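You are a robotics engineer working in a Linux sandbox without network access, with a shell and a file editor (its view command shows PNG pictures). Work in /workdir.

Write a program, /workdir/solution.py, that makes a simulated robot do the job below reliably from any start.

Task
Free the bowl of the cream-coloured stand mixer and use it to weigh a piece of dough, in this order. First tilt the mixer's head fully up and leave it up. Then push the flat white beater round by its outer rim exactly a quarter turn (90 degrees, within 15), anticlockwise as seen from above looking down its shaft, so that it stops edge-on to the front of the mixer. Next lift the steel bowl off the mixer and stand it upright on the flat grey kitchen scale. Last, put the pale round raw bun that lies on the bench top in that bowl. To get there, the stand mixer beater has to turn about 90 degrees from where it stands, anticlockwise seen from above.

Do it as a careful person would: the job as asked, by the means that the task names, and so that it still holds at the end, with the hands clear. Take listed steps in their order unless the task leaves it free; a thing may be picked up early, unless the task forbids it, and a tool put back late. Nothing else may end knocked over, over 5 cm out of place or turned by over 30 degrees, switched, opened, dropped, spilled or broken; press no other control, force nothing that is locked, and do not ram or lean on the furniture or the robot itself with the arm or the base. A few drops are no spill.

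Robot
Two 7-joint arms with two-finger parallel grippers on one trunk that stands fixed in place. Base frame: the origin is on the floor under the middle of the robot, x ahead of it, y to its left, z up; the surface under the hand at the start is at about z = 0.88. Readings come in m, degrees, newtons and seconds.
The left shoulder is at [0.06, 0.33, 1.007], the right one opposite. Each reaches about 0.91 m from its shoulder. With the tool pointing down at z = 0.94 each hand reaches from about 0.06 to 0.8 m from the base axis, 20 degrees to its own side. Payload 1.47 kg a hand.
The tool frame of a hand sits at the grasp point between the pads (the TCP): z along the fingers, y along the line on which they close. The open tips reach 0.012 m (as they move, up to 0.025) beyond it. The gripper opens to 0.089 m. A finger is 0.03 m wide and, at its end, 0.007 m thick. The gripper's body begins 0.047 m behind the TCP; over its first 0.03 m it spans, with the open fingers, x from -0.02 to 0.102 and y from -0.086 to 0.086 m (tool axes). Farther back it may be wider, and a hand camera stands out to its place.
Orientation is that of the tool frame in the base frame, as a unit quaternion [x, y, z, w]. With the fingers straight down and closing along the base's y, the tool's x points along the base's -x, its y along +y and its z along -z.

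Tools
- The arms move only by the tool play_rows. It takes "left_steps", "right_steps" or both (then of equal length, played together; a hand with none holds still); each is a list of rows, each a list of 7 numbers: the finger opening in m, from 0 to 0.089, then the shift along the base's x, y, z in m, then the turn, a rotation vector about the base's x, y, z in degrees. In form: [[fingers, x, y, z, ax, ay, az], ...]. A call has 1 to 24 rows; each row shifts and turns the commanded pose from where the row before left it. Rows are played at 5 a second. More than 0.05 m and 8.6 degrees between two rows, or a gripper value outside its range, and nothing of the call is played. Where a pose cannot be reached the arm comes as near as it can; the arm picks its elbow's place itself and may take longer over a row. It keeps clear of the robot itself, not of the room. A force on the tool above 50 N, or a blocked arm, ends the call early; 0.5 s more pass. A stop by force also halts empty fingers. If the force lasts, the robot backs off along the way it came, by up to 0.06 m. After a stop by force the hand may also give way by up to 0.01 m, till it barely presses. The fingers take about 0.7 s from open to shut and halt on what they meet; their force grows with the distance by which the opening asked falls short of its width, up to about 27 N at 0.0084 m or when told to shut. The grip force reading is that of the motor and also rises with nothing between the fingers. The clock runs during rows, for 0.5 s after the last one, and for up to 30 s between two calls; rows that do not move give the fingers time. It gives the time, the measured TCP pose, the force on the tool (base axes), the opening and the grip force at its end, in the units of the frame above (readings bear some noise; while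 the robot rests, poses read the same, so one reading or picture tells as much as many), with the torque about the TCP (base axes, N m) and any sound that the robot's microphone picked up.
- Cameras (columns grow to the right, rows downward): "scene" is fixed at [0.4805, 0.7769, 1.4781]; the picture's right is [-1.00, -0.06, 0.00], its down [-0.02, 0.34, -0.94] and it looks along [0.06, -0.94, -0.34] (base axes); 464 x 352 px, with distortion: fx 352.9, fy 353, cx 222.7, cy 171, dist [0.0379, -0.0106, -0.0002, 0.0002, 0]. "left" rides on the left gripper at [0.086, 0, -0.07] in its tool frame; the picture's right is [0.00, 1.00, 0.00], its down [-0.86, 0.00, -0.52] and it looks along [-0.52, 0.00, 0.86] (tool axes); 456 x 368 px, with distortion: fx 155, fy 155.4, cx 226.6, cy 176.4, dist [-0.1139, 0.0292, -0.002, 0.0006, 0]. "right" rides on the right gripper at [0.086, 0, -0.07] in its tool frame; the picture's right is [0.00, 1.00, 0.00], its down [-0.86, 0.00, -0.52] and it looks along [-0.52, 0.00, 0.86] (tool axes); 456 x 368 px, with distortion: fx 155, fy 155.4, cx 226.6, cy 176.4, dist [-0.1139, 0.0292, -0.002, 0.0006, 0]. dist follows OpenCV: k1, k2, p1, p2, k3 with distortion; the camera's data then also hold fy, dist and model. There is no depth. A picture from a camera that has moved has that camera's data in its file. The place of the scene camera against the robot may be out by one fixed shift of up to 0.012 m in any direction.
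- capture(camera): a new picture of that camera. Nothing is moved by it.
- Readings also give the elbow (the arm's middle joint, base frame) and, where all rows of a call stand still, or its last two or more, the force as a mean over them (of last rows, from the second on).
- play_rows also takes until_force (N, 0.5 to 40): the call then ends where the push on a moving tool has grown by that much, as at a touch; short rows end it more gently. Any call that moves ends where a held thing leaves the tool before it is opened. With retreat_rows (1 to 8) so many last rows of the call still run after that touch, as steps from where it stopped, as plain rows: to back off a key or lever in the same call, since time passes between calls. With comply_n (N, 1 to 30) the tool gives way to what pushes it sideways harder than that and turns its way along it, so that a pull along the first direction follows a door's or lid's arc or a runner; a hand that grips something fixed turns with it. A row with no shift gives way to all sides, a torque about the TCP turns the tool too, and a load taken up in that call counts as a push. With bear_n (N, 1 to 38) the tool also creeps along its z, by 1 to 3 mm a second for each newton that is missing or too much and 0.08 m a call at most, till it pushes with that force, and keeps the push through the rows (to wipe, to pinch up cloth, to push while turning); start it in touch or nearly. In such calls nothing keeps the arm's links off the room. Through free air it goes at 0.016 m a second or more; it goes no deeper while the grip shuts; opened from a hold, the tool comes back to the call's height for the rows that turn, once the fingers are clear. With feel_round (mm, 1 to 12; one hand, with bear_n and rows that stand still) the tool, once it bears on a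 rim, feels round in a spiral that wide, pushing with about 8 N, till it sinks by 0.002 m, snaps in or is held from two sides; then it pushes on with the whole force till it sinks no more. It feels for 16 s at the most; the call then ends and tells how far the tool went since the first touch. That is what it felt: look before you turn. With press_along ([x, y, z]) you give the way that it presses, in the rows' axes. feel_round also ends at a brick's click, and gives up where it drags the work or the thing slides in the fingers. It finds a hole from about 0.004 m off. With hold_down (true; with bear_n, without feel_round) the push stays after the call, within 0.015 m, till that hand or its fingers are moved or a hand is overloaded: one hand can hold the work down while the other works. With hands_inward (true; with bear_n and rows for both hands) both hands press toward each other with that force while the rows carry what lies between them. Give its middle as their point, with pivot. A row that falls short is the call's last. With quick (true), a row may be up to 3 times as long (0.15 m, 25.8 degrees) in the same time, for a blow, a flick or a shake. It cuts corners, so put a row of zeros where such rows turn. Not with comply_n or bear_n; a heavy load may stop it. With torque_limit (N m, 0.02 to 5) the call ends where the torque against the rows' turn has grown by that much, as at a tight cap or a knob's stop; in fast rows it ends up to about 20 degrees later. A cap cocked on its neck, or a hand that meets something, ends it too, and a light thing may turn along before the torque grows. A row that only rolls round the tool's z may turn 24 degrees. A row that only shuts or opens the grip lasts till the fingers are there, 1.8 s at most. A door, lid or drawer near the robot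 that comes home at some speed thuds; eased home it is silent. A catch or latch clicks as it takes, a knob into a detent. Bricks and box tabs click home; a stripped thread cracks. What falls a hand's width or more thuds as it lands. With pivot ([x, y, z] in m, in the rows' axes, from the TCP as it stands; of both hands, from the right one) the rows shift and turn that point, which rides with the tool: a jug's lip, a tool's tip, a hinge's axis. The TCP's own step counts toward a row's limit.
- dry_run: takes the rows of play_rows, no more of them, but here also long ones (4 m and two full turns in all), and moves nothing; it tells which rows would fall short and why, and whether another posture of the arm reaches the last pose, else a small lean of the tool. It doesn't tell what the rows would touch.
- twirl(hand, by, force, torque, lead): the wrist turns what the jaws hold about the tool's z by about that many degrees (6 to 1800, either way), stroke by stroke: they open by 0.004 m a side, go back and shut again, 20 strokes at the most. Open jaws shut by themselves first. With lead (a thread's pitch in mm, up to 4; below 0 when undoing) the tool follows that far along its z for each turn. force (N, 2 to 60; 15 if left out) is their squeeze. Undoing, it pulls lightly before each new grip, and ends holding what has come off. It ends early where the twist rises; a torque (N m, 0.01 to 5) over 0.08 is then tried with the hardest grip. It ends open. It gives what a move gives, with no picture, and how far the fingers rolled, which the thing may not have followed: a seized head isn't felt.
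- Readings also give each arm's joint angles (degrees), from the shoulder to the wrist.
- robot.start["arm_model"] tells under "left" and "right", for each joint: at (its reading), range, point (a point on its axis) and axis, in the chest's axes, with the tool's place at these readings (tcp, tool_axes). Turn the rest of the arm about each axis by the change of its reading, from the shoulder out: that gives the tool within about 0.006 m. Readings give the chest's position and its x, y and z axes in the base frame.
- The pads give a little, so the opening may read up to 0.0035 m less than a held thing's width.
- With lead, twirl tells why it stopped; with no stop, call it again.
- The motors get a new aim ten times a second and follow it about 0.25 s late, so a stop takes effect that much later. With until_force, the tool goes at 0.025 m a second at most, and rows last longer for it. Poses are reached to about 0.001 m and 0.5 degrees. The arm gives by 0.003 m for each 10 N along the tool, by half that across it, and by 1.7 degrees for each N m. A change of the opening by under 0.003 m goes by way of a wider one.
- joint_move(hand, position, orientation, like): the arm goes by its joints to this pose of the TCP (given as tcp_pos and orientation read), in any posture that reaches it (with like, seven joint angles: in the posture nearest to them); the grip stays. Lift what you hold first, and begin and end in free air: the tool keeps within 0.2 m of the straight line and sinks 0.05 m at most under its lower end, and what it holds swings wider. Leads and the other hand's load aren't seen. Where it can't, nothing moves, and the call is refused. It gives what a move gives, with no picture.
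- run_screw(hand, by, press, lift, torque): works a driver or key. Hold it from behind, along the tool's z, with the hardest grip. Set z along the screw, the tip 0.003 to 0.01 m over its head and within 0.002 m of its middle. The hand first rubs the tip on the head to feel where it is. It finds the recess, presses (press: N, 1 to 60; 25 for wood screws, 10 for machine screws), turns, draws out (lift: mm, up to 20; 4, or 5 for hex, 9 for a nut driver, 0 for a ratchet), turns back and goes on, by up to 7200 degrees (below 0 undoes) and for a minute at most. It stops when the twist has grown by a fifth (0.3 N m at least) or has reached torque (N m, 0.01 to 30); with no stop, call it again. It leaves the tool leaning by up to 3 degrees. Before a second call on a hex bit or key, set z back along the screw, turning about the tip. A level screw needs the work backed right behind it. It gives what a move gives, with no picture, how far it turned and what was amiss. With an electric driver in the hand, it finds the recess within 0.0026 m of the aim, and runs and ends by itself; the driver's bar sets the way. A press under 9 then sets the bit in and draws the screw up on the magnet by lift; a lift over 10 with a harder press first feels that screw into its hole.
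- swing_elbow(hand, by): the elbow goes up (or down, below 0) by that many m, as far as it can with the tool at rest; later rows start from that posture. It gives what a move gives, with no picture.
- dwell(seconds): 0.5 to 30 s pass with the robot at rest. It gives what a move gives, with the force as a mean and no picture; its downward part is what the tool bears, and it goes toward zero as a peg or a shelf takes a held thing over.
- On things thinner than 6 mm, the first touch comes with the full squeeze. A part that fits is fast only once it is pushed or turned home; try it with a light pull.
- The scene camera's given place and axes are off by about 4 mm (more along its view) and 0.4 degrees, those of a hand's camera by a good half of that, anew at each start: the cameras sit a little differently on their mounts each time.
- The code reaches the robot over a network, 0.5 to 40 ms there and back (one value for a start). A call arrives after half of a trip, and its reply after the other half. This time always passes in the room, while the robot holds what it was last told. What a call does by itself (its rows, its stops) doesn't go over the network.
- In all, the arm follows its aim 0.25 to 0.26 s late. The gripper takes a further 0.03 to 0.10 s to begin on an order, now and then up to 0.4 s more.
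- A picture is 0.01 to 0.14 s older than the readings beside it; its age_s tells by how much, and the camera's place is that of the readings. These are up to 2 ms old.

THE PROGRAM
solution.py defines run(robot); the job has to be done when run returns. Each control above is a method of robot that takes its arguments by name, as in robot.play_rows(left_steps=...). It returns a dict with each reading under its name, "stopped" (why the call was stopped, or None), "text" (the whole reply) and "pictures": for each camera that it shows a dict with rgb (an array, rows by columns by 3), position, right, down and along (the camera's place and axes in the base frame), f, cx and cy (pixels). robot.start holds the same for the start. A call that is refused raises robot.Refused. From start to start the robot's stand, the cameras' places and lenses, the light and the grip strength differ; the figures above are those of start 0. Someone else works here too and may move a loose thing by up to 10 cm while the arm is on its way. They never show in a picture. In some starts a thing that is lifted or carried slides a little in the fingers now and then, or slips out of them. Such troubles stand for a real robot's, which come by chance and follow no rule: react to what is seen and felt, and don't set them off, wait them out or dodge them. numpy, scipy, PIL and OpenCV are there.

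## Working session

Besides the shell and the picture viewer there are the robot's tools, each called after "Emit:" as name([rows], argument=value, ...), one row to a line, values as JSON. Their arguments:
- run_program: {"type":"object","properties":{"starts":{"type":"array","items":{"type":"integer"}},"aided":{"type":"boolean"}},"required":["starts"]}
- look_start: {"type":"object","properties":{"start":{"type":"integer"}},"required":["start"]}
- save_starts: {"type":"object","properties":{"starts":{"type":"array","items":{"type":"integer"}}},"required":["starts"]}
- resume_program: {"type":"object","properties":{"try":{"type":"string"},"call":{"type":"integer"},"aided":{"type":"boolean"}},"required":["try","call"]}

Start 0 reads:
time: 0.0
left_tcp_pos: [0.327, 0.3302, 1.2295]
left_orientation: [0.0, 1.0, -0.001, 0.0]
left_ft_force: [0.2, -0.5, 0.1]
left_torque: [-0.02, 0.01, 0.0]
left_opening: 0.0889
left_gripper_force: 0.0
left_joint angles: [87.1, -51.3, -32.7, 97.0, -31.0, 125.1, -133.8]
left_elbow: [0.0789, 0.5302, 1.2245]
right_tcp_pos: [0.327, -0.33, 1.2294]
right_orientation: [0.0, 1.0, 0.0, 0.0]
right_ft_force: [1.1, 0.2, -0.1]
right_torque: [0.02, -0.02, -0.01]
right_opening: 0.0887
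right_gripper_force: 0.0
right_joint angles: [60.4, -40.2, -28.5, 99.1, -20.0, 116.0, -151.2]
right_elbow: [0.0035, -0.4753, 1.2622]
chest position: [0.0001, 0.0002, 1.0069]
chest axes: [[1.0, 0.0, 0.0], [0.0, 1.0, 0.0], [0.0, 0.0, 1.0]]
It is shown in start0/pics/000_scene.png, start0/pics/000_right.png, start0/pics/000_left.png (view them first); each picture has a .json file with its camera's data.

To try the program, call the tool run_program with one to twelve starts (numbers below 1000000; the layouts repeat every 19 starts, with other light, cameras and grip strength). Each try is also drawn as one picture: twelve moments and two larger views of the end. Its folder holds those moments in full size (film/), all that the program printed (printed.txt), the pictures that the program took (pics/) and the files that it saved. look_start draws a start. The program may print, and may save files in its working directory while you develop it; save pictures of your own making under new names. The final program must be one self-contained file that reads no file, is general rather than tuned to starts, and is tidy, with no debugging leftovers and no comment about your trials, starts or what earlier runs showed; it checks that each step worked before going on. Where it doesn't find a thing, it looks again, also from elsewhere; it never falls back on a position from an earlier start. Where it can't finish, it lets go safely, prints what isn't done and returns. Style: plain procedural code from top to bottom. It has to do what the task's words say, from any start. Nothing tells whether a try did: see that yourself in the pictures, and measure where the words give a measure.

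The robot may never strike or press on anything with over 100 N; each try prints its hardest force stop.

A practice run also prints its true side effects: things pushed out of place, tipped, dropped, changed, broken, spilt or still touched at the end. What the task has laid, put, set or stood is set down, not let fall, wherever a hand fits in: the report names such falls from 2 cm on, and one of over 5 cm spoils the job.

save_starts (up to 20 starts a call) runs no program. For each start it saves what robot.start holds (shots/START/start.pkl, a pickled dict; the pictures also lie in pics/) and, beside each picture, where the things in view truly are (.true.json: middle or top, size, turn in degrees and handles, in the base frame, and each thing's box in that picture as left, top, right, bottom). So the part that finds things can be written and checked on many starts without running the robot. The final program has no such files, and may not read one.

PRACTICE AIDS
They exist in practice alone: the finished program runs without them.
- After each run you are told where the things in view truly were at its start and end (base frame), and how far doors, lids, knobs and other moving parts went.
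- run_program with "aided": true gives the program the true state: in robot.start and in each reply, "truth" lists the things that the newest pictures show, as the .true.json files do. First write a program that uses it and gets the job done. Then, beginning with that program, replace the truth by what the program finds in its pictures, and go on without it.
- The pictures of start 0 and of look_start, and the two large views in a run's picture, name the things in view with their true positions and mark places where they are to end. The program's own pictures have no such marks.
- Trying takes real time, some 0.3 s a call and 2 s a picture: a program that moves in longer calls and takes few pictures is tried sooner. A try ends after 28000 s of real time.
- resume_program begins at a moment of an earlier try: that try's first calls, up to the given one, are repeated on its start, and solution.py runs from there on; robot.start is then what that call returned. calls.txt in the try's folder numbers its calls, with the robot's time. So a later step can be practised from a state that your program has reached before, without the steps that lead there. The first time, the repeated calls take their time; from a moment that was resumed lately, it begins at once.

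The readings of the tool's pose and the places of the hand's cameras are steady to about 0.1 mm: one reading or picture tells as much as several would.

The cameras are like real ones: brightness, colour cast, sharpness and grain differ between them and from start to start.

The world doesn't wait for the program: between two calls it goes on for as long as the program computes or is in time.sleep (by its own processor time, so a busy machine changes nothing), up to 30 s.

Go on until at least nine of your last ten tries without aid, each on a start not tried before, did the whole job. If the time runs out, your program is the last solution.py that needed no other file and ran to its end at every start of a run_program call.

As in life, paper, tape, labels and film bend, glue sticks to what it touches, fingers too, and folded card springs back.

```bash
cd /workdir; ls -laR . | head -50; cat start0/pics/*.json; nproc; python3 -V; pip list 2>/dev/null
```

```text
.:
total 16
drwxr-xr-x  4 agent agent 4096 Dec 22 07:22 .
drwxr-xr-x 22 root  root  4096 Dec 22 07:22 ..
drwxr-xr-x  2 agent agent 4096 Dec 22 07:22 pics
drwxr-xr-x  3 agent agent 4096 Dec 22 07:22 start0

./pics:
total 8
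drwxr-xr-x 2 agent agent 4096 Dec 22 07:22 .
drwxr-xr-x 4 agent agent 4096 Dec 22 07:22 ..

./start0:
total 12
drwxr-xr-x 3 agent agent 4096 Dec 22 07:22 .
drwxr-xr-x 4 agent agent 4096 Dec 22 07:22 ..
drwxr-xr-x 2 agent agent 4096 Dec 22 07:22 pics

./start0/pics:
total 696
drwxr-xr-x 2 agent agent   4096 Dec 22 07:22 .
drwxr-xr-x 3 agent agent   4096 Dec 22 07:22 ..
-rw-r--r-- 1 agent agent    273 Jan  1  1970 000_left.json
-rw-r--r-- 1 agent agent 229047 Jan  1  1970 000_left.png
-rw-r--r-- 1 agent agent    272 Jan  1  1970 000_right.json
-rw-r--r-- 1 agent agent 229723 Jan  1  1970 000_right.png
-rw-r--r-- 1 agent agent    278 Jan  1  1970 000_scene.json
-rw-r--r-- 1 agent agent 228364 Jan  1  1970 000_scene.png
{"position": [0.2415, 0.3312, 1.2992], "right": [-0.002, 1.0, -0.0011], "down": [0.8563, 0.0023, 0.5164], "along": [0.5164, 0.0001, -0.8563], "f": 155.0, "cx": 226.6, "cy": 176.4, "fy": 155.4, "dist": [-0.1139, 0.0292, -0.002, 0.0006, 0], "model": "radial", "age_s": 0.029}{"position": [0.2417, -0.3297, 1.2997], "right": [-0.0008, 1.0, -0.0005], "down": [0.8566, 0.001, 0.516], "along": [0.516, 0.0001, -0.8566], "f": 155.0, "cx": 226.6, "cy": 176.4, "fy": 155.4, "dist": [-0.1139, 0.0292, -0.002, 0.0006, 0], "model": "radial", "age_s": 0.031}{"position": [0.4805, 0.7769, 1.4781], "right": [-0.9981, -0.0612, 0.0], "down": [-0.0206, 0.3366, -0.9414], "along": [0.0576, -0.9397, -0.3373], "f": 352.9, "cx": 222.7, "cy": 171.0, "fy": 353.0, "dist": [0.0379, -0.0106, -0.0002, 0.0002, 0], "model": "radial", "age_s": 0.029}2
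Python 3.13.15
```

View /workdir/start0/pics/000_scene.png

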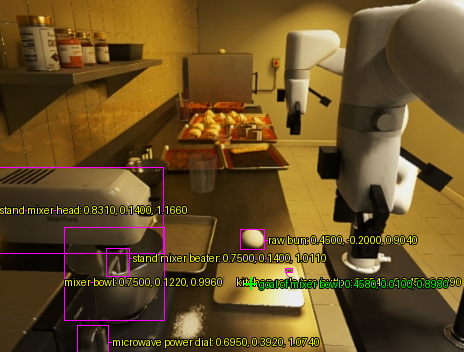

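View /workdir/start0/pics/000_right.png

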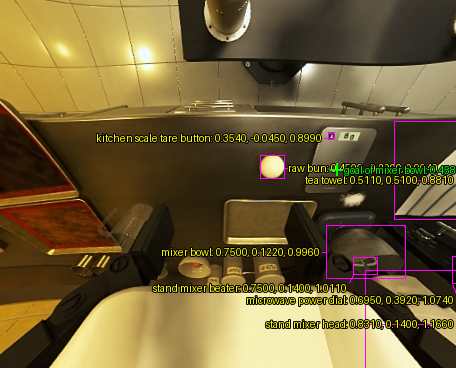

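View /workdir/start0/pics/000_left.png

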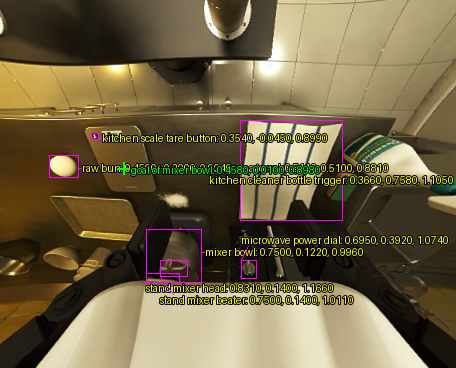

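Emit:
save_starts(starts=[0,1,2,3,4,5,6,7,8,9,10,11,12,13,14,15,16,17,18])

```text
shots/0: start.pkl, pics/000_scene.true.json, pics/000_right.true.json, pics/000_left.true.json
shots/1: start.pkl, pics/000_scene.true.json, pics/000_right.true.json, pics/000_left.true.json
shots/2: start.pkl, pics/000_scene.true.json, pics/000_right.true.json, pics/000_left.true.json
shots/3: start.pkl, pics/000_scene.true.json, pics/000_right.true.json, pics/000_left.true.json
shots/4: start.pkl, pics/000_scene.true.json, pics/000_right.true.json, pics/000_left.true.json
shots/5: start.pkl, pics/000_scene.true.json, pics/000_right.true.json, pics/000_left.true.json
shots/6: start.pkl, pics/000_scene.true.json, pics/000_right.true.json, pics/000_left.true.json
shots/7: start.pkl, pics/000_scene.true.json, pics/000_right.true.json, pics/000_left.true.json
shots/8: start.pkl, pics/000_scene.true.json, pics/000_right.true.json, pics/000_left.true.json
shots/9: start.pkl, pics/000_scene.true.json, pics/000_right.true.json, pics/000_left.true.json
shots/10: start.pkl, pics/000_scene.true.json, pics/000_right.true.json, pics/000_left.true.json
shots/11: start.pkl, pics/000_scene.true.json, pics/000_right.true.json, pics/000_left.true.json
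shots/12: start.pkl, pics/000_scene.true.json, pics/000_right.true.json, pics/000_left.true.json
shots/13: start.pkl, pics/000_scene.true.json, pics/000_right.true.json, pics/000_left.true.json
shots/14: start.pkl, pics/000_scene.true.json, pics/000_right.true.json, pics/000_left.true.json
shots/15: start.pkl, pics/000_scene.true.json, pics/000_right.true.json, pics/000_left.true.json
shots/16: start.pkl, pics/000_scene.true.json, pics/000_right.true.json, pics/000_left.true.json
shots/17: start.pkl, pics/000_scene.true.json, pics/000_right.true.json, pics/000_left.true.json
shots/18: start.pkl, pics/000_scene.true.json, pics/000_right.true.json, pics/000_left.true.json
```

```bash
cd /workdir; ls -R shots/0; cat shots/0/pics/*.true.json; python3 -c "
import pickle
d=pickle.load(open('shots/0/start.pkl','rb'))
for k,v in d.items():
    if k=='pictures':
        for c,p in v.items(): print(c,{a:(b if a!='rgb' else b.shape) for a,b in p.items()})
    else: print(k,v)
"
```

```text
shots/0:
pics
start.pkl

shots/0/pics:
000_left.json
000_left.png
000_left.true.json
000_right.json
000_right.png
000_right.true.json
000_scene.json
000_scene.png
000_scene.true.json
{"time_s": 0.0, "things": [{"name": "stand mixer head", "centre": [0.831, 0.14, 1.166], "handles": [[0.654, 0.14, 1.168]], "moves": "turns", "axis": [0.0, 1.0, 0.0], "pivot": [0.955, 0.14, 1.112], "now": -0.0, "shut_open": [0.0, 50.0], "box": [146, 273, 179, 282]}, {"name": "stand mixer beater", "centre": [0.75, 0.14, 1.011], "moves": "turns", "axis": [0.0, 0.0, 1.0], "pivot": [0.75, 0.14, 1.068], "now": 0.0, "shut_open": [0.0, 180.0], "box": [160, 260, 187, 276]}, {"name": "mixer bowl", "centre": [0.75, 0.122, 0.996], "size": [0.237, 0.2, 0.15], "yaw": -90.0, "tilt": 0, "foot_top_z": [0.92, 1.071], "handles": [[0.75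, 0.01, 1.02]], "box": [146, 229, 201, 282]}, {"name": "kitchen scale pan", "top": [0.458, 0.01, 0.898], "size": [0.146, 0.14], "yaw": -90.0}, {"name": "raw bun", "centre": [0.45, -0.2, 0.904], "corners": [[0.486, -0.2, 0.898], [0.45, -0.164, 0.898], [0.415, -0.2, 0.897], [0.45, -0.236, 0.898]], "top_z": 0.929, "box": [49, 155, 78, 177]}, {"name": "microwave power dial", "centre": [0.695, 0.392, 1.074], "handles": [[0.695, 0.392, 1.074]], "moves": "turns", "axis": [1.0, 0.0, 0.0], "pivot": [0.709, 0.392, 1.074], "now": 180.0, "shut_open": [0.0, 180.0], "box": [241, 260, 256, 278]}, {"name": "tea towel", "centre": [0.511, 0.51, 0.881], "corners": [[0.687, 0.377, 0.881], [0.69, 0.64, 0.881], [0.327, 0.649, 0.881], [0.325, 0.386, 0.881]], "top_z": 0.883, "own_corners": [[0.327, 0.649, 0.881], [0.325, 0.386, 0.881], [0.687, 0.377, 0.881], [0.69, 0.64, 0.881]], "lies_open": 1.0, "box": [240, 120, 342, 220]}, {"name": "kitchen scale tare button", "centre": [0.354, -0.045, 0.899], "handles": [[0.354, -0.045, 0.901]], "moves": "slides", "axis": [0.0, 0.0, -1.0], "now": -0.0, "shut_open": [0.0, 0.002], "box": [91, 132, 98, 139]}, {"name": "kitchen cleaner bottle trigger", "centre": [0.366, 0.758, 1.105], "handles": [[0.362, 0.763, 1.1]], "moves": "turns", "axis": [-0.77, -0.64, 0.0], "pivot": [0.369, 0.755, 1.128], "now": -0.0, "shut_open": [0.0, 20.0], "box": [469, 167, 501, 180]}]}{"time_s": 0.0, "things": [{"name": "stand mixer head", "centre": [0.831, 0.14, 1.166], "handles": [[0.654, 0.14, 1.168]], "moves": "turns", "axis": [0.0, 1.0, 0.0], "pivot": [0.955, 0.14, 1.112], "now": -0.0, "shut_open": [0.0, 50.0], "box": [365, 270, 499, 374]}, {"name": "stand mixer beater", "centre": [0.75, 0.14, 1.011], "moves": "turns", "axis": [0.0, 0.0, 1.0], "pivot": [0.75, 0.14, 1.068], "now":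 0.0, "shut_open": [0.0, 180.0], "box": [353, 257, 377, 274]}, {"name": "mixer bowl", "centre": [0.75, 0.122, 0.996], "size": [0.237, 0.2, 0.15], "yaw": -90.0, "tilt": 0, "foot_top_z": [0.92, 1.071], "handles": [[0.75, 0.01, 1.02]], "box": [326, 225, 405, 278]}, {"name": "kitchen scale pan", "top": [0.458, 0.01, 0.898], "size": [0.146, 0.14], "yaw": -90.0}, {"name": "raw bun", "centre": [0.45, -0.2, 0.904], "corners": [[0.486, -0.2, 0.898], [0.45, -0.164, 0.898], [0.415, -0.2, 0.897], [0.45, -0.236, 0.898]], "top_z": 0.929, "box": [260, 155, 284, 178]}, {"name": "microwave power dial", "centre": [0.695, 0.392, 1.074], "handles": [[0.695, 0.392, 1.074]], "moves": "turns", "axis": [1.0, 0.0, 0.0], "pivot": [0.709, 0.392, 1.074], "now": 180.0, "shut_open": [0.0, 180.0], "box": [452, 256, 503, 283]}, {"name": "tea towel", "centre": [0.511, 0.51, 0.881], "corners": [[0.687, 0.377, 0.881], [0.69, 0.64, 0.881], [0.327, 0.649, 0.881], [0.325, 0.386, 0.881]], "top_z": 0.883, "own_corners": [[0.327, 0.649, 0.881], [0.325, 0.386, 0.881], [0.687, 0.377, 0.881], [0.69, 0.64, 0.881]], "lies_open": 1.0, "box": [394, 121, 505, 219]}, {"name": "kitchen scale tare button", "centre": [0.354, -0.045, 0.899], "handles": [[0.354, -0.045, 0.901]], "moves": "slides", "axis": [0.0, 0.0, -1.0], "now": -0.0, "shut_open": [0.0, 0.002], "box": [328, 132, 334, 139]}, {"name": "kitchen cleaner bottle trigger", "centre": [0.366, 0.758, 1.105], "handles": [[0.362, 0.763, 1.1]], "moves": "turns", "axis": [-0.77, -0.64, 0.0], "pivot": [0.369, 0.755, 1.128], "now": -0.0, "shut_open": [0.0, 20.0]}]}{"time_s": 0.0, "things": [{"name": "stand mixer head", "centre": [0.831, 0.14, 1.166], "handles": [[0.654, 0.14, 1.168]], "moves": "turns", "axis": [0.0, 1.0, 0.0], "pivot": [0.955, 0.14, 1.112], "now": -0.0, "shut_open":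 [0.0, 50.0], "box": [-21, 167, 163, 253]}, {"name": "stand mixer beater", "centre": [0.75, 0.14, 1.011], "moves": "turns", "axis": [0.0, 0.0, 1.0], "pivot": [0.75, 0.14, 1.068], "now": 0.0, "shut_open": [0.0, 180.0], "box": [106, 248, 129, 276]}, {"name": "mixer bowl", "centre": [0.75, 0.122, 0.996], "size": [0.237, 0.2, 0.15], "yaw": -90.0, "tilt": 0, "foot_top_z": [0.92, 1.071], "handles": [[0.75, 0.01, 1.02]], "box": [64, 227, 164, 320]}, {"name": "kitchen scale pan", "top": [0.458, 0.01, 0.898], "size": [0.146, 0.14], "yaw": -90.0}, {"name": "raw bun", "centre": [0.45, -0.2, 0.904], "corners": [[0.486, -0.2, 0.898], [0.45, -0.164, 0.898], [0.415, -0.2, 0.897], [0.45, -0.236, 0.898]], "top_z": 0.929, "box": [240, 229, 264, 249]}, {"name": "microwave power dial", "centre": [0.695, 0.392, 1.074], "handles": [[0.695, 0.392, 1.074]], "moves": "turns", "axis": [1.0, 0.0, 0.0], "pivot": [0.709, 0.392, 1.074], "now": 180.0, "shut_open": [0.0, 180.0], "box": [77, 325, 108, 356]}, {"name": "tea towel", "centre": [0.511, 0.51, 0.881], "corners": [[0.687, 0.377, 0.881], [0.69, 0.64, 0.881], [0.327, 0.649, 0.881], [0.325, 0.386, 0.881]], "top_z": 0.883, "own_corners": [[0.327, 0.649, 0.881], [0.325, 0.386, 0.881], [0.687, 0.377, 0.881], [0.69, 0.64, 0.881]], "lies_open": 1.0}, {"name": "kitchen scale tare button", "centre": [0.354, -0.045, 0.899], "handles": [[0.354, -0.045, 0.901]], "moves": "slides", "axis": [0.0, 0.0, -1.0], "now": -0.0, "shut_open": [0.0, 0.002], "box": [285, 268, 292, 272]}, {"name": "kitchen cleaner bottle trigger", "centre": [0.366, 0.758, 1.105], "handles": [[0.362, 0.763, 1.1]], "moves": "turns", "axis": [-0.77, -0.64, 0.0], "pivot": [0.369, 0.755, 1.128], "now": -0.0, "shut_open": [0.0, 20.0]}]}stopped None
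text time: 0.0
left_tcp_pos: [0.327, 0.3302, 1.2295]
left_orientation: [0.0, 1.0, -0.001, 0.0]
left_ft_force: [0.2, -0.5, 0.1]
left_torque: [-0.02, 0.01, 0.0]
left_opening: 0.0889
left_gripper_force: 0.0
left_joint angles: [87.1, -51.3, -32.7, 97.0, -31.0, 125.1, -133.8]
left_elbow: [0.0789, 0.5302, 1.2245]
right_tcp_pos: [0.327, -0.33, 1.2294]
right_orientation: [0.0, 1.0, 0.0, 0.0]
right_ft_force: [1.1, 0.2, -0.1]
right_torque: [0.02, -0.02, -0.01]
right_opening: 0.0887
right_gripper_force: 0.0
right_joint angles: [60.4, -40.2, -28.5, 99.1, -20.0, 116.0, -151.2]
right_elbow: [0.0035, -0.4753, 1.2622]
chest position: [0.0001, 0.0002, 1.0069]
chest axes: [[1.0, 0.0, 0.0], [0.0, 1.0, 0.0], [0.0, 0.0, 1.0]]
time 0.0
left_tcp_pos [0.327, 0.3302, 1.2295]
left_orientation [0.0, 1.0, -0.001, 0.0]
left_ft_force [0.2, -0.5, 0.1]
left_torque [-0.02, 0.01, 0.0]
left_opening 0.0889
left_gripper_force 0.0
left_joint angles [87.1, -51.3, -32.7, 97.0, -31.0, 125.1, -133.8]
left_elbow [0.0789, 0.5302, 1.2245]
right_tcp_pos [0.327, -0.33, 1.2294]
right_orientation [0.0, 1.0, 0.0, 0.0]
right_ft_force [1.1, 0.2, -0.1]
right_torque [0.02, -0.02, -0.01]
right_opening 0.0887
right_gripper_force 0.0
right_joint angles [60.4, -40.2, -28.5, 99.1, -20.0, 116.0, -151.2]
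right_elbow [0.0035, -0.4753, 1.2622]
chest position [0.0001, 0.0002, 1.0069]
chest axes [[1.0, 0.0, 0.0], [0.0, 1.0, 0.0], [0.0, 0.0, 1.0]]
scene {'position': array([0.4805, 0.7769, 1.4781]), 'right': array([-0.9981, -0.0612,  0.    ]), 'down': array([-0.0206,  0.3366, -0.9414]), 'along': array([ 0.0576, -0.9397, -0.3373]), 'f': 352.9, 'cx': 222.7, 'cy': 171.0, 'fy': 353.0, 'dist': array([ 0.0379, -0.0106, -0.0002,  0.0002,  0.    ]), 'model': 'radial', 'age_s': 0.029, 'rgb': (352, 464, 3)}
right {'position': array([ 0.2417, -0.3297,  1.2997]), 'right': array([-8.e-04,  1.e+00, -5.e-04]), 'down': array([0.8566, 0.001 , 0.516 ]), 'along': array([ 5.160e-01,  1.000e-04, -8.566e-01]), 'f': 155.0, 'cx': 226.6, 'cy': 176.4, 'fy': 155.4, 'dist': array([-0.1139,  0.0292, -0.002 ,  0.0006,  0.    ]), 'model': 'radial', 'age_s': 0.031, 'rgb': (368, 456, 3)}
left {'position': array([0.2415, 0.3312, 1.2992]), 'right': array([-0.002 ,  1.    , -0.0011]), 'down': array([0.8563, 0.0023, 0.5164]), 'along': array([ 5.164e-01,  1.000e-04, -8.563e-01]), 'f': 155.0, 'cx': 226.6, 'cy': 176.4, 'fy': 155.4, 'dist': array([-0.1139,  0.0292, -0.002 ,  0.0006,  0.    ]), 'model': 'radial', 'age_s': 0.029, 'rgb': (368, 456, 3)}
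arm_model {'left': {'at': [87.07, -51.28, -32.66, 97.01, -30.97, 125.08, -133.79], 'range': [[-175.0, 175.0], [-116.0, 118.0], [-175.0, 175.0], [-3.0, 181.0], [-175.0, 175.0], [-95.0, 178.0], [-175.0, 175.0]], 'point': [[0.06, 0.33, 0.0], [0.06, 0.33, 0.0], [0.0483, 0.5583, 0.1833], [0.078, 0.5321, 0.2178], [0.2743, 0.3854, 0.4692], [0.2743, 0.3854, 0.4692], [0.327, 0.3305, 0.3723]], 'axis': [[0.0, 0.0, -1.0], [0.9987, 0.0511, 0.0], [0.0399, -0.7792, -0.6255], [0.8236, 0.3801, -0.421], [-0.5665, 0.5897, -0.5756], [0.7213, 0.6926, -0.0002], [-0.0006, 0.001, 1.0]], 'slides': [False, False, False, False, False, False, False], 'tcp': [0.3271, 0.3303, 0.2225], 'tool_axes': [[-1.0, -0.0008, -0.0006], [-0.0008, 1.0, -0.001], [0.0006, -0.001, -1.0]]}, 'right': {'at': [60.37, -40.17, -28.49, 99.15, -20.05, 116.01, -151.22], 'range': [[-175.0, 175.0], [-116.0, 118.0], [-175.0, 175.0], [-3.0, 181.0], [-175.0, 175.0], [-95.0, 178.0], [-175.0, 175.0]], 'point': [[0.06, -0.33, 0.0], [0.06, -0.33, 0.0], [-0.0334, -0.4943, 0.2239], [0.0058, -0.476, 0.2536], [0.2604, -0.3664, 0.4692], [0.2604, -0.3664, 0.4692], [0.327, -0.3299, 0.3722]], 'axis': [[0.0, 0.0, 1.0], [-0.8693, 0.4944, 0.0], [-0.3189, -0.5608, 0.7641], [-0.5839, 0.7513, 0.3077], [0.7878, 0.4327, 0.4383], [-0.4812, 0.8766, -0.0005], [0.0, -0.0006, -1.0]], 'slides': [False, False, False, False, False, False, False], 'tcp': [0.327, -0.33, 0.2224], 'tool_axes': [[-1.0, 0.0003, 0.0], [0.0003, 1.0, -0.0006], [0.0, -0.0006, -1.0]]}}
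```

```bash
cd /workdir; cat > summ.py <<'E'
import json,pickle,glob
for s in range(19):
    T={}
    for c in ['scene','left','right']:
        for t in json.load(open(f'shots/{s}/pics/000_{c}.true.json'))['things']: T[t['name']]=t
    d=pickle.load(open(f'shots/{s}/start.pkl','rb'))
    print('==',s,'scene',d['pictures']['scene']['position'],d['pictures']['scene']['along'],d['pictures']['scene']['rgb'].shape,d['pictures']['left']['rgb'].shape,d['pictures']['left']['f'],'L',d['left_tcp_pos'],'R',d['right_tcp_pos'])
    for n,t in T.items():
        if n in('stand mixer head',): print('  head',t['centre'],t['handles'],t['axis'],t['pivot'],t['now'],t['shut_open'])
        elif n=='stand mixer beater': print('  beater',t['centre'],t['pivot'],t['axis'],t['now'],t['shut_open'])
        elif n=='mixer bowl': print('  bowl',t['centre'],t['size'],t['yaw'],t['foot_top_z'],t['handles'])
        elif n=='kitchen scale pan': print('  pan',t['top'],t['size'],t['yaw'])
        elif n=='raw bun': print('  bun',t['centre'],t['top_z'],t['corners'][0])
        elif n=='kitchen scale tare button': print('  tare',t['centre'])
    print('  others',[(n,t.get('centre')) for n,t in T.items() if n not in('stand mixer head','stand mixer beater','mixer bowl','kitchen scale pan','raw bun','kitchen scale tare button')])
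E
python3 summ.py
python3 -c "
from PIL import Image
for c in ['scene','left','right']:
    W=Image.new('RGB',(5*400,4*310))
    for s in range(19):
        im=Image.open(f'shots/{s}/pics/000_{c}.png').convert('RGB'); im.thumbnail((400,310)); W.paste(im,((s%5)*400,(s//5)*310))
    W.save(f'm_{c}.png')
"
```

```text
== 0 scene [0.4805 0.7769 1.4781] [ 0.0576 -0.9397 -0.3373] (352, 464, 3) (368, 456, 3) 155.0 L [0.327, 0.3302, 1.2295] R [0.327, -0.33, 1.2294]
  head [0.831, 0.14, 1.166] [[0.654, 0.14, 1.168]] [0.0, 1.0, 0.0] [0.955, 0.14, 1.112] -0.0 [0.0, 50.0]
  beater [0.75, 0.14, 1.011] [0.75, 0.14, 1.068] [0.0, 0.0, 1.0] 0.0 [0.0, 180.0]
  bowl [0.75, 0.122, 0.996] [0.237, 0.2, 0.15] -90.0 [0.92, 1.071] [[0.75, 0.01, 1.02]]
  pan [0.458, 0.01, 0.898] [0.146, 0.14] -90.0
  bun [0.45, -0.2, 0.904] 0.929 [0.486, -0.2, 0.898]
  tare [0.354, -0.045, 0.899]
  others [('microwave power dial', [0.695, 0.392, 1.074]), ('tea towel', [0.511, 0.51, 0.881]), ('kitchen cleaner bottle trigger', [0.366, 0.758, 1.105])]
== 1 scene [0.3715 0.7582 1.5344] [ 0.3313 -0.8567 -0.3955] (352, 464, 3) (368, 456, 3) 155.0 L [0.3271, 0.3303, 1.2295] R [0.3271, -0.33, 1.2294]
  head [0.881, 0.14, 1.166] [[0.704, 0.14, 1.168]] [0.0, 1.0, 0.0] [1.005, 0.14, 1.112] -0.0 [0.0, 50.0]
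  beater [0.8, 0.14, 1.011] [0.8, 0.14, 1.068] [0.0, 0.0, 1.0] 0.0 [0.0, 180.0]
  bowl [0.8, 0.122, 0.996] [0.237, 0.2, 0.15] -90.0 [0.92, 1.071] [[0.8, 0.01, 1.02]]
  pan [0.508, 0.01, 0.898] [0.146, 0.14] -90.0
  bun [0.5, -0.2, 0.904] 0.929 [0.536, -0.2, 0.898]
  tare [0.404, -0.045, 0.899]
  others []
== 2 scene [0.5565 0.8037 1.4508] [-0.0484 -0.9459 -0.3208] (352, 464, 3) (368, 456, 3) 155.0 L [0.3269, 0.3304, 1.2294] R [0.3269, -0.3299, 1.2294]
  head [0.831, 0.19, 1.166] [[0.654, 0.19, 1.168]] [0.0, 1.0, 0.0] [0.955, 0.19, 1.112] -0.0 [0.0, 50.0]
  beater [0.75, 0.19, 1.011] [0.75, 0.19, 1.068] [0.0, 0.0, 1.0] 0.0 [0.0, 180.0]
  bowl [0.75, 0.172, 0.996] [0.237, 0.2, 0.15] -90.0 [0.92, 1.071] [[0.75, 0.06, 1.02]]
  pan [0.458, 0.06, 0.898] [0.146, 0.14] -90.0
  bun [0.45, -0.15, 0.904] 0.929 [0.486, -0.15, 0.898]
  others [('microwave power dial', [0.695, 0.442, 1.074]), ('kitchen scale', [0.44, 0.06, 0.889])]
== 3 scene [0.3331 0.7713 1.4225] [ 0.2174 -0.9394 -0.2652] (352, 464, 3) (368, 456, 3) 155.0 L [0.3271, 0.3304, 1.2296] R [0.327, -0.3301, 1.2294]
  head [0.831, 0.14, 1.166] [[0.654, 0.14, 1.168]] [0.0, 1.0, 0.0] [0.955, 0.14, 1.112] -0.0 [0.0, 50.0]
  beater [0.75, 0.14, 1.011] [0.75, 0.14, 1.068] [0.0, 0.0, 1.0] 0.0 [0.0, 180.0]
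  bowl [0.75, 0.122, 0.996] [0.237, 0.2, 0.15] -90.0 [0.92, 1.071] [[0.75, 0.01, 1.02]]
  pan [0.458, 0.01, 0.898] [0.146, 0.14] -90.0
  bun [0.45, -0.2, 0.904] 0.929 [0.486, -0.2, 0.898]
  tare [0.354, -0.045, 0.899]
  others [('microwave power dial', [0.695, 0.392, 1.074]), ('tea towel', [0.511, 0.51, 0.881]), ('kitchen cleaner bottle trigger', [0.366, 0.758, 1.105])]
== 4 scene [0.4529 1.1007 1.6721] [ 0.1593 -0.9022 -0.4009] (352, 464, 3) (368, 456, 3) 155.0 L [0.3271, 0.3304, 1.2295] R [0.3271, -0.33, 1.2294]
  head [0.881, 0.14, 1.166] [[0.704, 0.14, 1.168]] [0.0, 1.0, 0.0] [1.005, 0.14, 1.112] -0.0 [0.0, 50.0]
  beater [0.8, 0.14, 1.011] [0.8, 0.14, 1.068] [0.0, 0.0, 1.0] 0.0 [0.0, 180.0]
  bowl [0.8, 0.122, 0.996] [0.237, 0.2, 0.15] -90.0 [0.92, 1.071] [[0.8, 0.01, 1.02]]
  pan [0.508, 0.01, 0.898] [0.146, 0.14] -90.0
  bun [0.5, -0.2, 0.904] 0.929 [0.536, -0.2, 0.898]
  tare [0.404, -0.045, 0.899]
  others []
== 5 scene [0.258  1.0701 1.6496] [ 0.2948 -0.8668 -0.4022] (352, 464, 3) (368, 456, 3) 155.0 L [0.3269, 0.3303, 1.2294] R [0.3269, -0.3302, 1.2293]
  head [0.831, 0.19, 1.166] [[0.654, 0.19, 1.168]] [0.0, 1.0, 0.0] [0.955, 0.19, 1.112] -0.0 [0.0, 50.0]
  beater [0.75, 0.19, 1.011] [0.75, 0.19, 1.068] [0.0, 0.0, 1.0] 0.0 [0.0, 180.0]
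  bowl [0.75, 0.172, 0.996] [0.237, 0.2, 0.15] -90.0 [0.92, 1.071] [[0.75, 0.06, 1.02]]
  pan [0.458, 0.06, 0.898] [0.146, 0.14] -90.0
  bun [0.45, -0.15, 0.904] 0.929 [0.486, -0.15, 0.898]
  others [('microwave power dial', [0.695, 0.442, 1.074]), ('kitchen scale', [0.44, 0.06, 0.889])]
== 6 scene [0.5707 0.7882 1.4458] [-0.0838 -0.9486 -0.3052] (352, 464, 3) (368, 456, 3) 155.0 L [0.3273, 0.3303, 1.2295] R [0.3269, -0.33, 1.2293]
  head [0.831, 0.14, 1.166] [[0.654, 0.14, 1.168]] [0.0, 1.0, 0.0] [0.955, 0.14, 1.112] -0.0 [0.0, 50.0]
  beater [0.75, 0.14, 1.011] [0.75, 0.14, 1.068] [0.0, 0.0, 1.0] 0.0 [0.0, 180.0]
  bowl [0.75, 0.122, 0.996] [0.237, 0.2, 0.15] -90.0 [0.92, 1.071] [[0.75, 0.01, 1.02]]
  pan [0.458, 0.01, 0.898] [0.146, 0.14] -90.0
  bun [0.45, -0.2, 0.904] 0.929 [0.486, -0.2, 0.898]
  tare [0.354, -0.045, 0.899]
  others [('microwave power dial', [0.695, 0.392, 1.074]), ('tea towel', [0.511, 0.51, 0.881]), ('kitchen cleaner bottle trigger', [0.366, 0.758, 1.105])]
== 7 scene [0.4994 0.7003 1.6834] [ 0.0887 -0.8174 -0.5692] (352, 464, 3) (368, 456, 3) 155.0 L [0.3271, 0.3303, 1.2296] R [0.327, -0.33, 1.2293]
  head [0.881, 0.14, 1.166] [[0.704, 0.14, 1.168]] [0.0, 1.0, 0.0] [1.005, 0.14, 1.112] -0.0 [0.0, 50.0]
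  beater [0.8, 0.14, 1.011] [0.8, 0.14, 1.068] [0.0, 0.0, 1.0] 0.0 [0.0, 180.0]
  bowl [0.8, 0.122, 0.996] [0.237, 0.2, 0.15] -90.0 [0.92, 1.071] [[0.8, 0.01, 1.02]]
  pan [0.508, 0.01, 0.898] [0.146, 0.14] -90.0
  bun [0.5, -0.2, 0.904] 0.929 [0.536, -0.2, 0.898]
  tare [0.404, -0.045, 0.899]
  others []
== 8 scene [ 0.9679 -0.9105  1.8347] [-0.4039  0.7552 -0.5163] (352, 464, 3) (368, 456, 3) 155.0 L [0.327, 0.33, 1.2296] R [0.3269, -0.33, 1.2293]
  head [0.831, 0.19, 1.166] [[0.654, 0.19, 1.168]] [0.0, 1.0, 0.0] [0.955, 0.19, 1.112] -0.0 [0.0, 50.0]
  beater [0.75, 0.19, 1.011] [0.75, 0.19, 1.068] [0.0, 0.0, 1.0] 0.0 [0.0, 180.0]
  bowl [0.75, 0.172, 0.996] [0.237, 0.2, 0.15] -90.0 [0.92, 1.071] [[0.75, 0.06, 1.02]]
  pan [0.458, 0.06, 0.898] [0.146, 0.14] -90.0
  bun [0.45, -0.15, 0.904] 0.929 [0.486, -0.15, 0.898]
  others [('microwave power dial', [0.695, 0.442, 1.074]), ('kitchen scale', [0.44, 0.06, 0.889])]
== 9 scene [0.4995 1.0841 1.6565] [ 0.0747 -0.9131 -0.4008] (352, 464, 3) (368, 456, 3) 155.0 L [0.3271, 0.3303, 1.2296] R [0.327, -0.33, 1.2295]
  head [0.831, 0.14, 1.166] [[0.654, 0.14, 1.168]] [0.0, 1.0, 0.0] [0.955, 0.14, 1.112] -0.0 [0.0, 50.0]
  beater [0.75, 0.14, 1.011] [0.75, 0.14, 1.068] [0.0, 0.0, 1.0] 0.0 [0.0, 180.0]
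  bowl [0.75, 0.122, 0.996] [0.237, 0.2, 0.15] -90.0 [0.92, 1.071] [[0.75, 0.01, 1.02]]
  pan [0.458, 0.01, 0.898] [0.146, 0.14] -90.0
  bun [0.45, -0.2, 0.904] 0.929 [0.486, -0.2, 0.898]
  tare [0.354, -0.045, 0.899]
  others [('microwave power dial', [0.695, 0.392, 1.074]), ('tea towel', [0.511, 0.51, 0.881]), ('kitchen cleaner bottle trigger', [0.366, 0.758, 1.105])]
== 10 scene [0.657  0.8118 1.4544] [-0.1658 -0.9356 -0.3118] (352, 464, 3) (368, 456, 3) 155.0 L [0.3271, 0.3304, 1.2294] R [0.3269, -0.33, 1.2293]
  head [0.881, 0.14, 1.166] [[0.704, 0.14, 1.168]] [0.0, 1.0, 0.0] [1.005, 0.14, 1.112] -0.0 [0.0, 50.0]
  beater [0.8, 0.14, 1.011] [0.8, 0.14, 1.068] [0.0, 0.0, 1.0] 0.0 [0.0, 180.0]
  bowl [0.8, 0.122, 0.996] [0.237, 0.2, 0.15] -90.0 [0.92, 1.071] [[0.8, 0.01, 1.02]]
  pan [0.508, 0.01, 0.898] [0.146, 0.14] -90.0
  bun [0.5, -0.2, 0.904] 0.929 [0.536, -0.2, 0.898]
  tare [0.404, -0.045, 0.899]
  others []
== 11 scene [0.4208 0.7971 1.449 ] [ 0.2253 -0.9242 -0.3082] (352, 464, 3) (368, 456, 3) 155.0 L [0.327, 0.3301, 1.2294] R [0.3271, -0.3299, 1.2296]
  head [0.831, 0.19, 1.166] [[0.654, 0.19, 1.168]] [0.0, 1.0, 0.0] [0.955, 0.19, 1.112] -0.0 [0.0, 50.0]
  beater [0.75, 0.19, 1.011] [0.75, 0.19, 1.068] [0.0, 0.0, 1.0] 0.0 [0.0, 180.0]
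  bowl [0.75, 0.172, 0.996] [0.237, 0.2, 0.15] -90.0 [0.92, 1.071] [[0.75, 0.06, 1.02]]
  pan [0.458, 0.06, 0.898] [0.146, 0.14] -90.0
  bun [0.45, -0.15, 0.904] 0.929 [0.486, -0.15, 0.898]
  others [('microwave power dial', [0.695, 0.442, 1.074]), ('kitchen scale', [0.44, 0.06, 0.889])]
== 12 scene [0.367  0.78   1.4193] [ 0.1775 -0.9494 -0.259 ] (352, 464, 3) (368, 456, 3) 155.0 L [0.327, 0.3303, 1.2295] R [0.3271, -0.3299, 1.2295]
  head [0.831, 0.14, 1.166] [[0.654, 0.14, 1.168]] [0.0, 1.0, 0.0] [0.955, 0.14, 1.112] -0.0 [0.0, 50.0]
  beater [0.75, 0.14, 1.011] [0.75, 0.14, 1.068] [0.0, 0.0, 1.0] 0.0 [0.0, 180.0]
  bowl [0.75, 0.122, 0.996] [0.237, 0.2, 0.15] -90.0 [0.92, 1.071] [[0.75, 0.01, 1.02]]
  pan [0.458, 0.01, 0.898] [0.146, 0.14] -90.0
  bun [0.45, -0.2, 0.904] 0.929 [0.486, -0.2, 0.898]
  tare [0.354, -0.045, 0.899]
  others [('microwave power dial', [0.695, 0.392, 1.074]), ('tea towel', [0.511, 0.51, 0.881]), ('kitchen cleaner bottle trigger', [0.366, 0.758, 1.105])]
== 13 scene [0.3585 0.7896 1.4392] [ 0.3407 -0.8961 -0.2843] (352, 464, 3) (368, 456, 3) 155.0 L [0.3272, 0.3304, 1.2297] R [0.3269, -0.3301, 1.2298]
  head [0.881, 0.14, 1.166] [[0.704, 0.14, 1.168]] [0.0, 1.0, 0.0] [1.005, 0.14, 1.112] -0.0 [0.0, 50.0]
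  beater [0.8, 0.14, 1.011] [0.8, 0.14, 1.068] [0.0, 0.0, 1.0] 0.0 [0.0, 180.0]
  bowl [0.8, 0.122, 0.996] [0.237, 0.2, 0.15] -90.0 [0.92, 1.071] [[0.8, 0.01, 1.02]]
  pan [0.508, 0.01, 0.898] [0.146, 0.14] -90.0
  bun [0.5, -0.2, 0.904] 0.929 [0.536, -0.2, 0.898]
  tare [0.404, -0.045, 0.899]
  others []
== 14 scene [ 0.5444 -0.4926  1.8841] [-0.0358  0.6422 -0.7657] (352, 464, 3) (368, 456, 3) 155.0 L [0.3269, 0.3303, 1.2294] R [0.3271, -0.3301, 1.2294]
  head [0.831, 0.19, 1.166] [[0.654, 0.19, 1.168]] [0.0, 1.0, 0.0] [0.955, 0.19, 1.112] -0.0 [0.0, 50.0]
  beater [0.75, 0.19, 1.011] [0.75, 0.19, 1.068] [0.0, 0.0, 1.0] 0.0 [0.0, 180.0]
  bowl [0.75, 0.172, 0.996] [0.237, 0.2, 0.15] -90.0 [0.92, 1.071] [[0.75, 0.06, 1.02]]
  pan [0.458, 0.06, 0.898] [0.146, 0.14] -90.0
  bun [0.45, -0.15, 0.904] 0.929 [0.486, -0.15, 0.898]
  others [('microwave power dial', [0.695, 0.442, 1.074]), ('kitchen scale', [0.44, 0.06, 0.889])]
== 15 scene [0.3892 0.7812 1.4302] [ 0.1523 -0.9505 -0.2708] (352, 464, 3) (368, 456, 3) 155.0 L [0.3269, 0.3304, 1.2296] R [0.3269, -0.33, 1.2294]
  head [0.831, 0.14, 1.166] [[0.654, 0.14, 1.168]] [0.0, 1.0, 0.0] [0.955, 0.14, 1.112] -0.0 [0.0, 50.0]
  beater [0.75, 0.14, 1.011] [0.75, 0.14, 1.068] [0.0, 0.0, 1.0] 0.0 [0.0, 180.0]
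  bowl [0.75, 0.122, 0.996] [0.237, 0.2, 0.15] -90.0 [0.92, 1.071] [[0.75, 0.01, 1.02]]
  pan [0.458, 0.01, 0.898] [0.146, 0.14] -90.0
  bun [0.45, -0.2, 0.904] 0.929 [0.486, -0.2, 0.898]
  tare [0.354, -0.045, 0.899]
  others [('microwave power dial', [0.695, 0.392, 1.074]), ('tea towel', [0.511, 0.51, 0.881]), ('kitchen cleaner bottle trigger', [0.366, 0.758, 1.105])]
== 16 scene [0.5887 0.8004 1.4984] [-0.0671 -0.93   -0.3615] (352, 464, 3) (368, 456, 3) 155.0 L [0.3271, 0.3304, 1.2294] R [0.327, -0.33, 1.2293]
  head [0.881, 0.14, 1.166] [[0.704, 0.14, 1.168]] [0.0, 1.0, 0.0] [1.005, 0.14, 1.112] -0.0 [0.0, 50.0]
  beater [0.8, 0.14, 1.011] [0.8, 0.14, 1.068] [0.0, 0.0, 1.0] 0.0 [0.0, 180.0]
  bowl [0.8, 0.122, 0.996] [0.237, 0.2, 0.15] -90.0 [0.92, 1.071] [[0.8, 0.01, 1.02]]
  pan [0.508, 0.01, 0.898] [0.146, 0.14] -90.0
  bun [0.5, -0.2, 0.904] 0.929 [0.536, -0.2, 0.898]
  tare [0.404, -0.045, 0.899]
  others []
== 17 scene [0.3091 0.7743 1.4459] [ 0.26   -0.916  -0.3056] (352, 464, 3) (368, 456, 3) 155.0 L [0.3269, 0.3301, 1.2296] R [0.327, -0.3299, 1.2295]
  head [0.831, 0.19, 1.166] [[0.654, 0.19, 1.168]] [0.0, 1.0, 0.0] [0.955, 0.19, 1.112] -0.0 [0.0, 50.0]
  beater [0.75, 0.19, 1.011] [0.75, 0.19, 1.068] [0.0, 0.0, 1.0] 0.0 [0.0, 180.0]
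  bowl [0.75, 0.172, 0.996] [0.237, 0.2, 0.15] -90.0 [0.92, 1.071] [[0.75, 0.06, 1.02]]
  pan [0.458, 0.06, 0.898] [0.146, 0.14] -90.0
  bun [0.45, -0.15, 0.904] 0.929 [0.486, -0.15, 0.898]
  others [('microwave power dial', [0.695, 0.442, 1.074]), ('kitchen scale', [0.44, 0.06, 0.889])]
== 18 scene [0.4817 1.1308 1.5747] [ 0.0261 -0.9407 -0.3381] (352, 464, 3) (368, 456, 3) 155.0 L [0.3271, 0.3302, 1.2294] R [0.327, -0.3299, 1.2293]
  head [0.831, 0.19, 1.166] [[0.654, 0.19, 1.168]] [0.0, 1.0, 0.0] [0.955, 0.19, 1.112] -0.0 [0.0, 50.0]
  beater [0.75, 0.19, 1.011] [0.75, 0.19, 1.068] [0.0, 0.0, 1.0] 0.0 [0.0, 180.0]
  bowl [0.75, 0.172, 0.996] [0.237, 0.2, 0.15] -90.0 [0.92, 1.071] [[0.75, 0.06, 1.02]]
  pan [0.458, 0.06, 0.898] [0.146, 0.14] -90.0
  bun [0.45, -0.15, 0.904] 0.929 [0.486, -0.15, 0.898]
  others [('microwave power dial', [0.695, 0.442, 1.074]), ('kitchen scale', [0.44, 0.06, 0.889])]
```

View /workdir/m_scene.png

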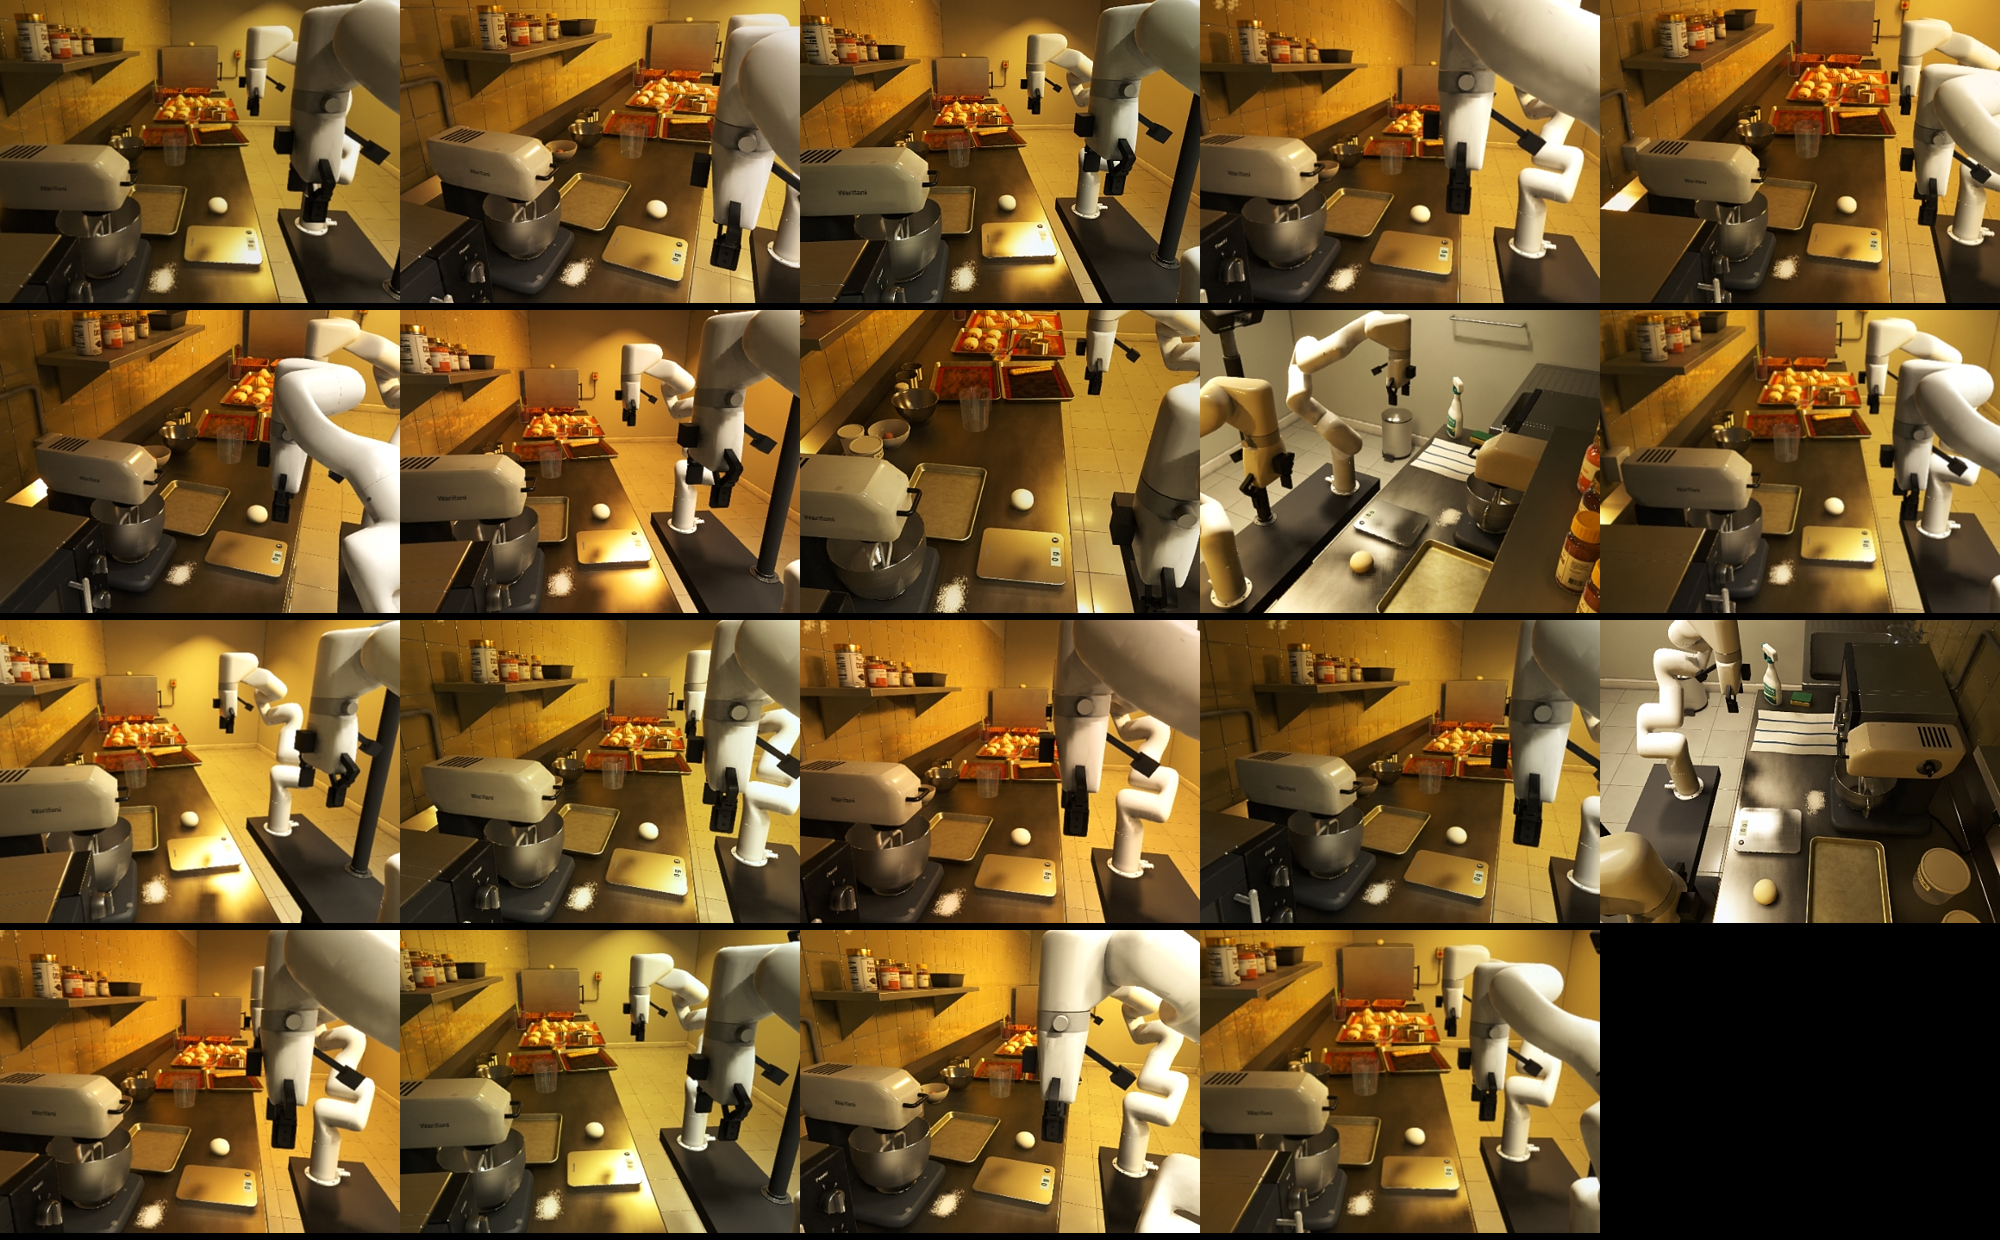

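```bash
cd /workdir; python3 -c "
from PIL import Image
W=Image.new('RGB',(1800,1400))
for i,(s,b) in enumerate([(1,(0,120,240,340)),(7,(0,140,240,352)),(14,(200,80,460,300)),(8,(220,110,460,330))]):
    im=Image.open(f'shots/{s}/pics/000_scene.png').convert('RGB').crop(b).resize((900,700),Image.LANCZOS); W.paste(im,((i%2)*900,(i//2)*700))
W.save('m.png')
"
```

```text
(no output)
```

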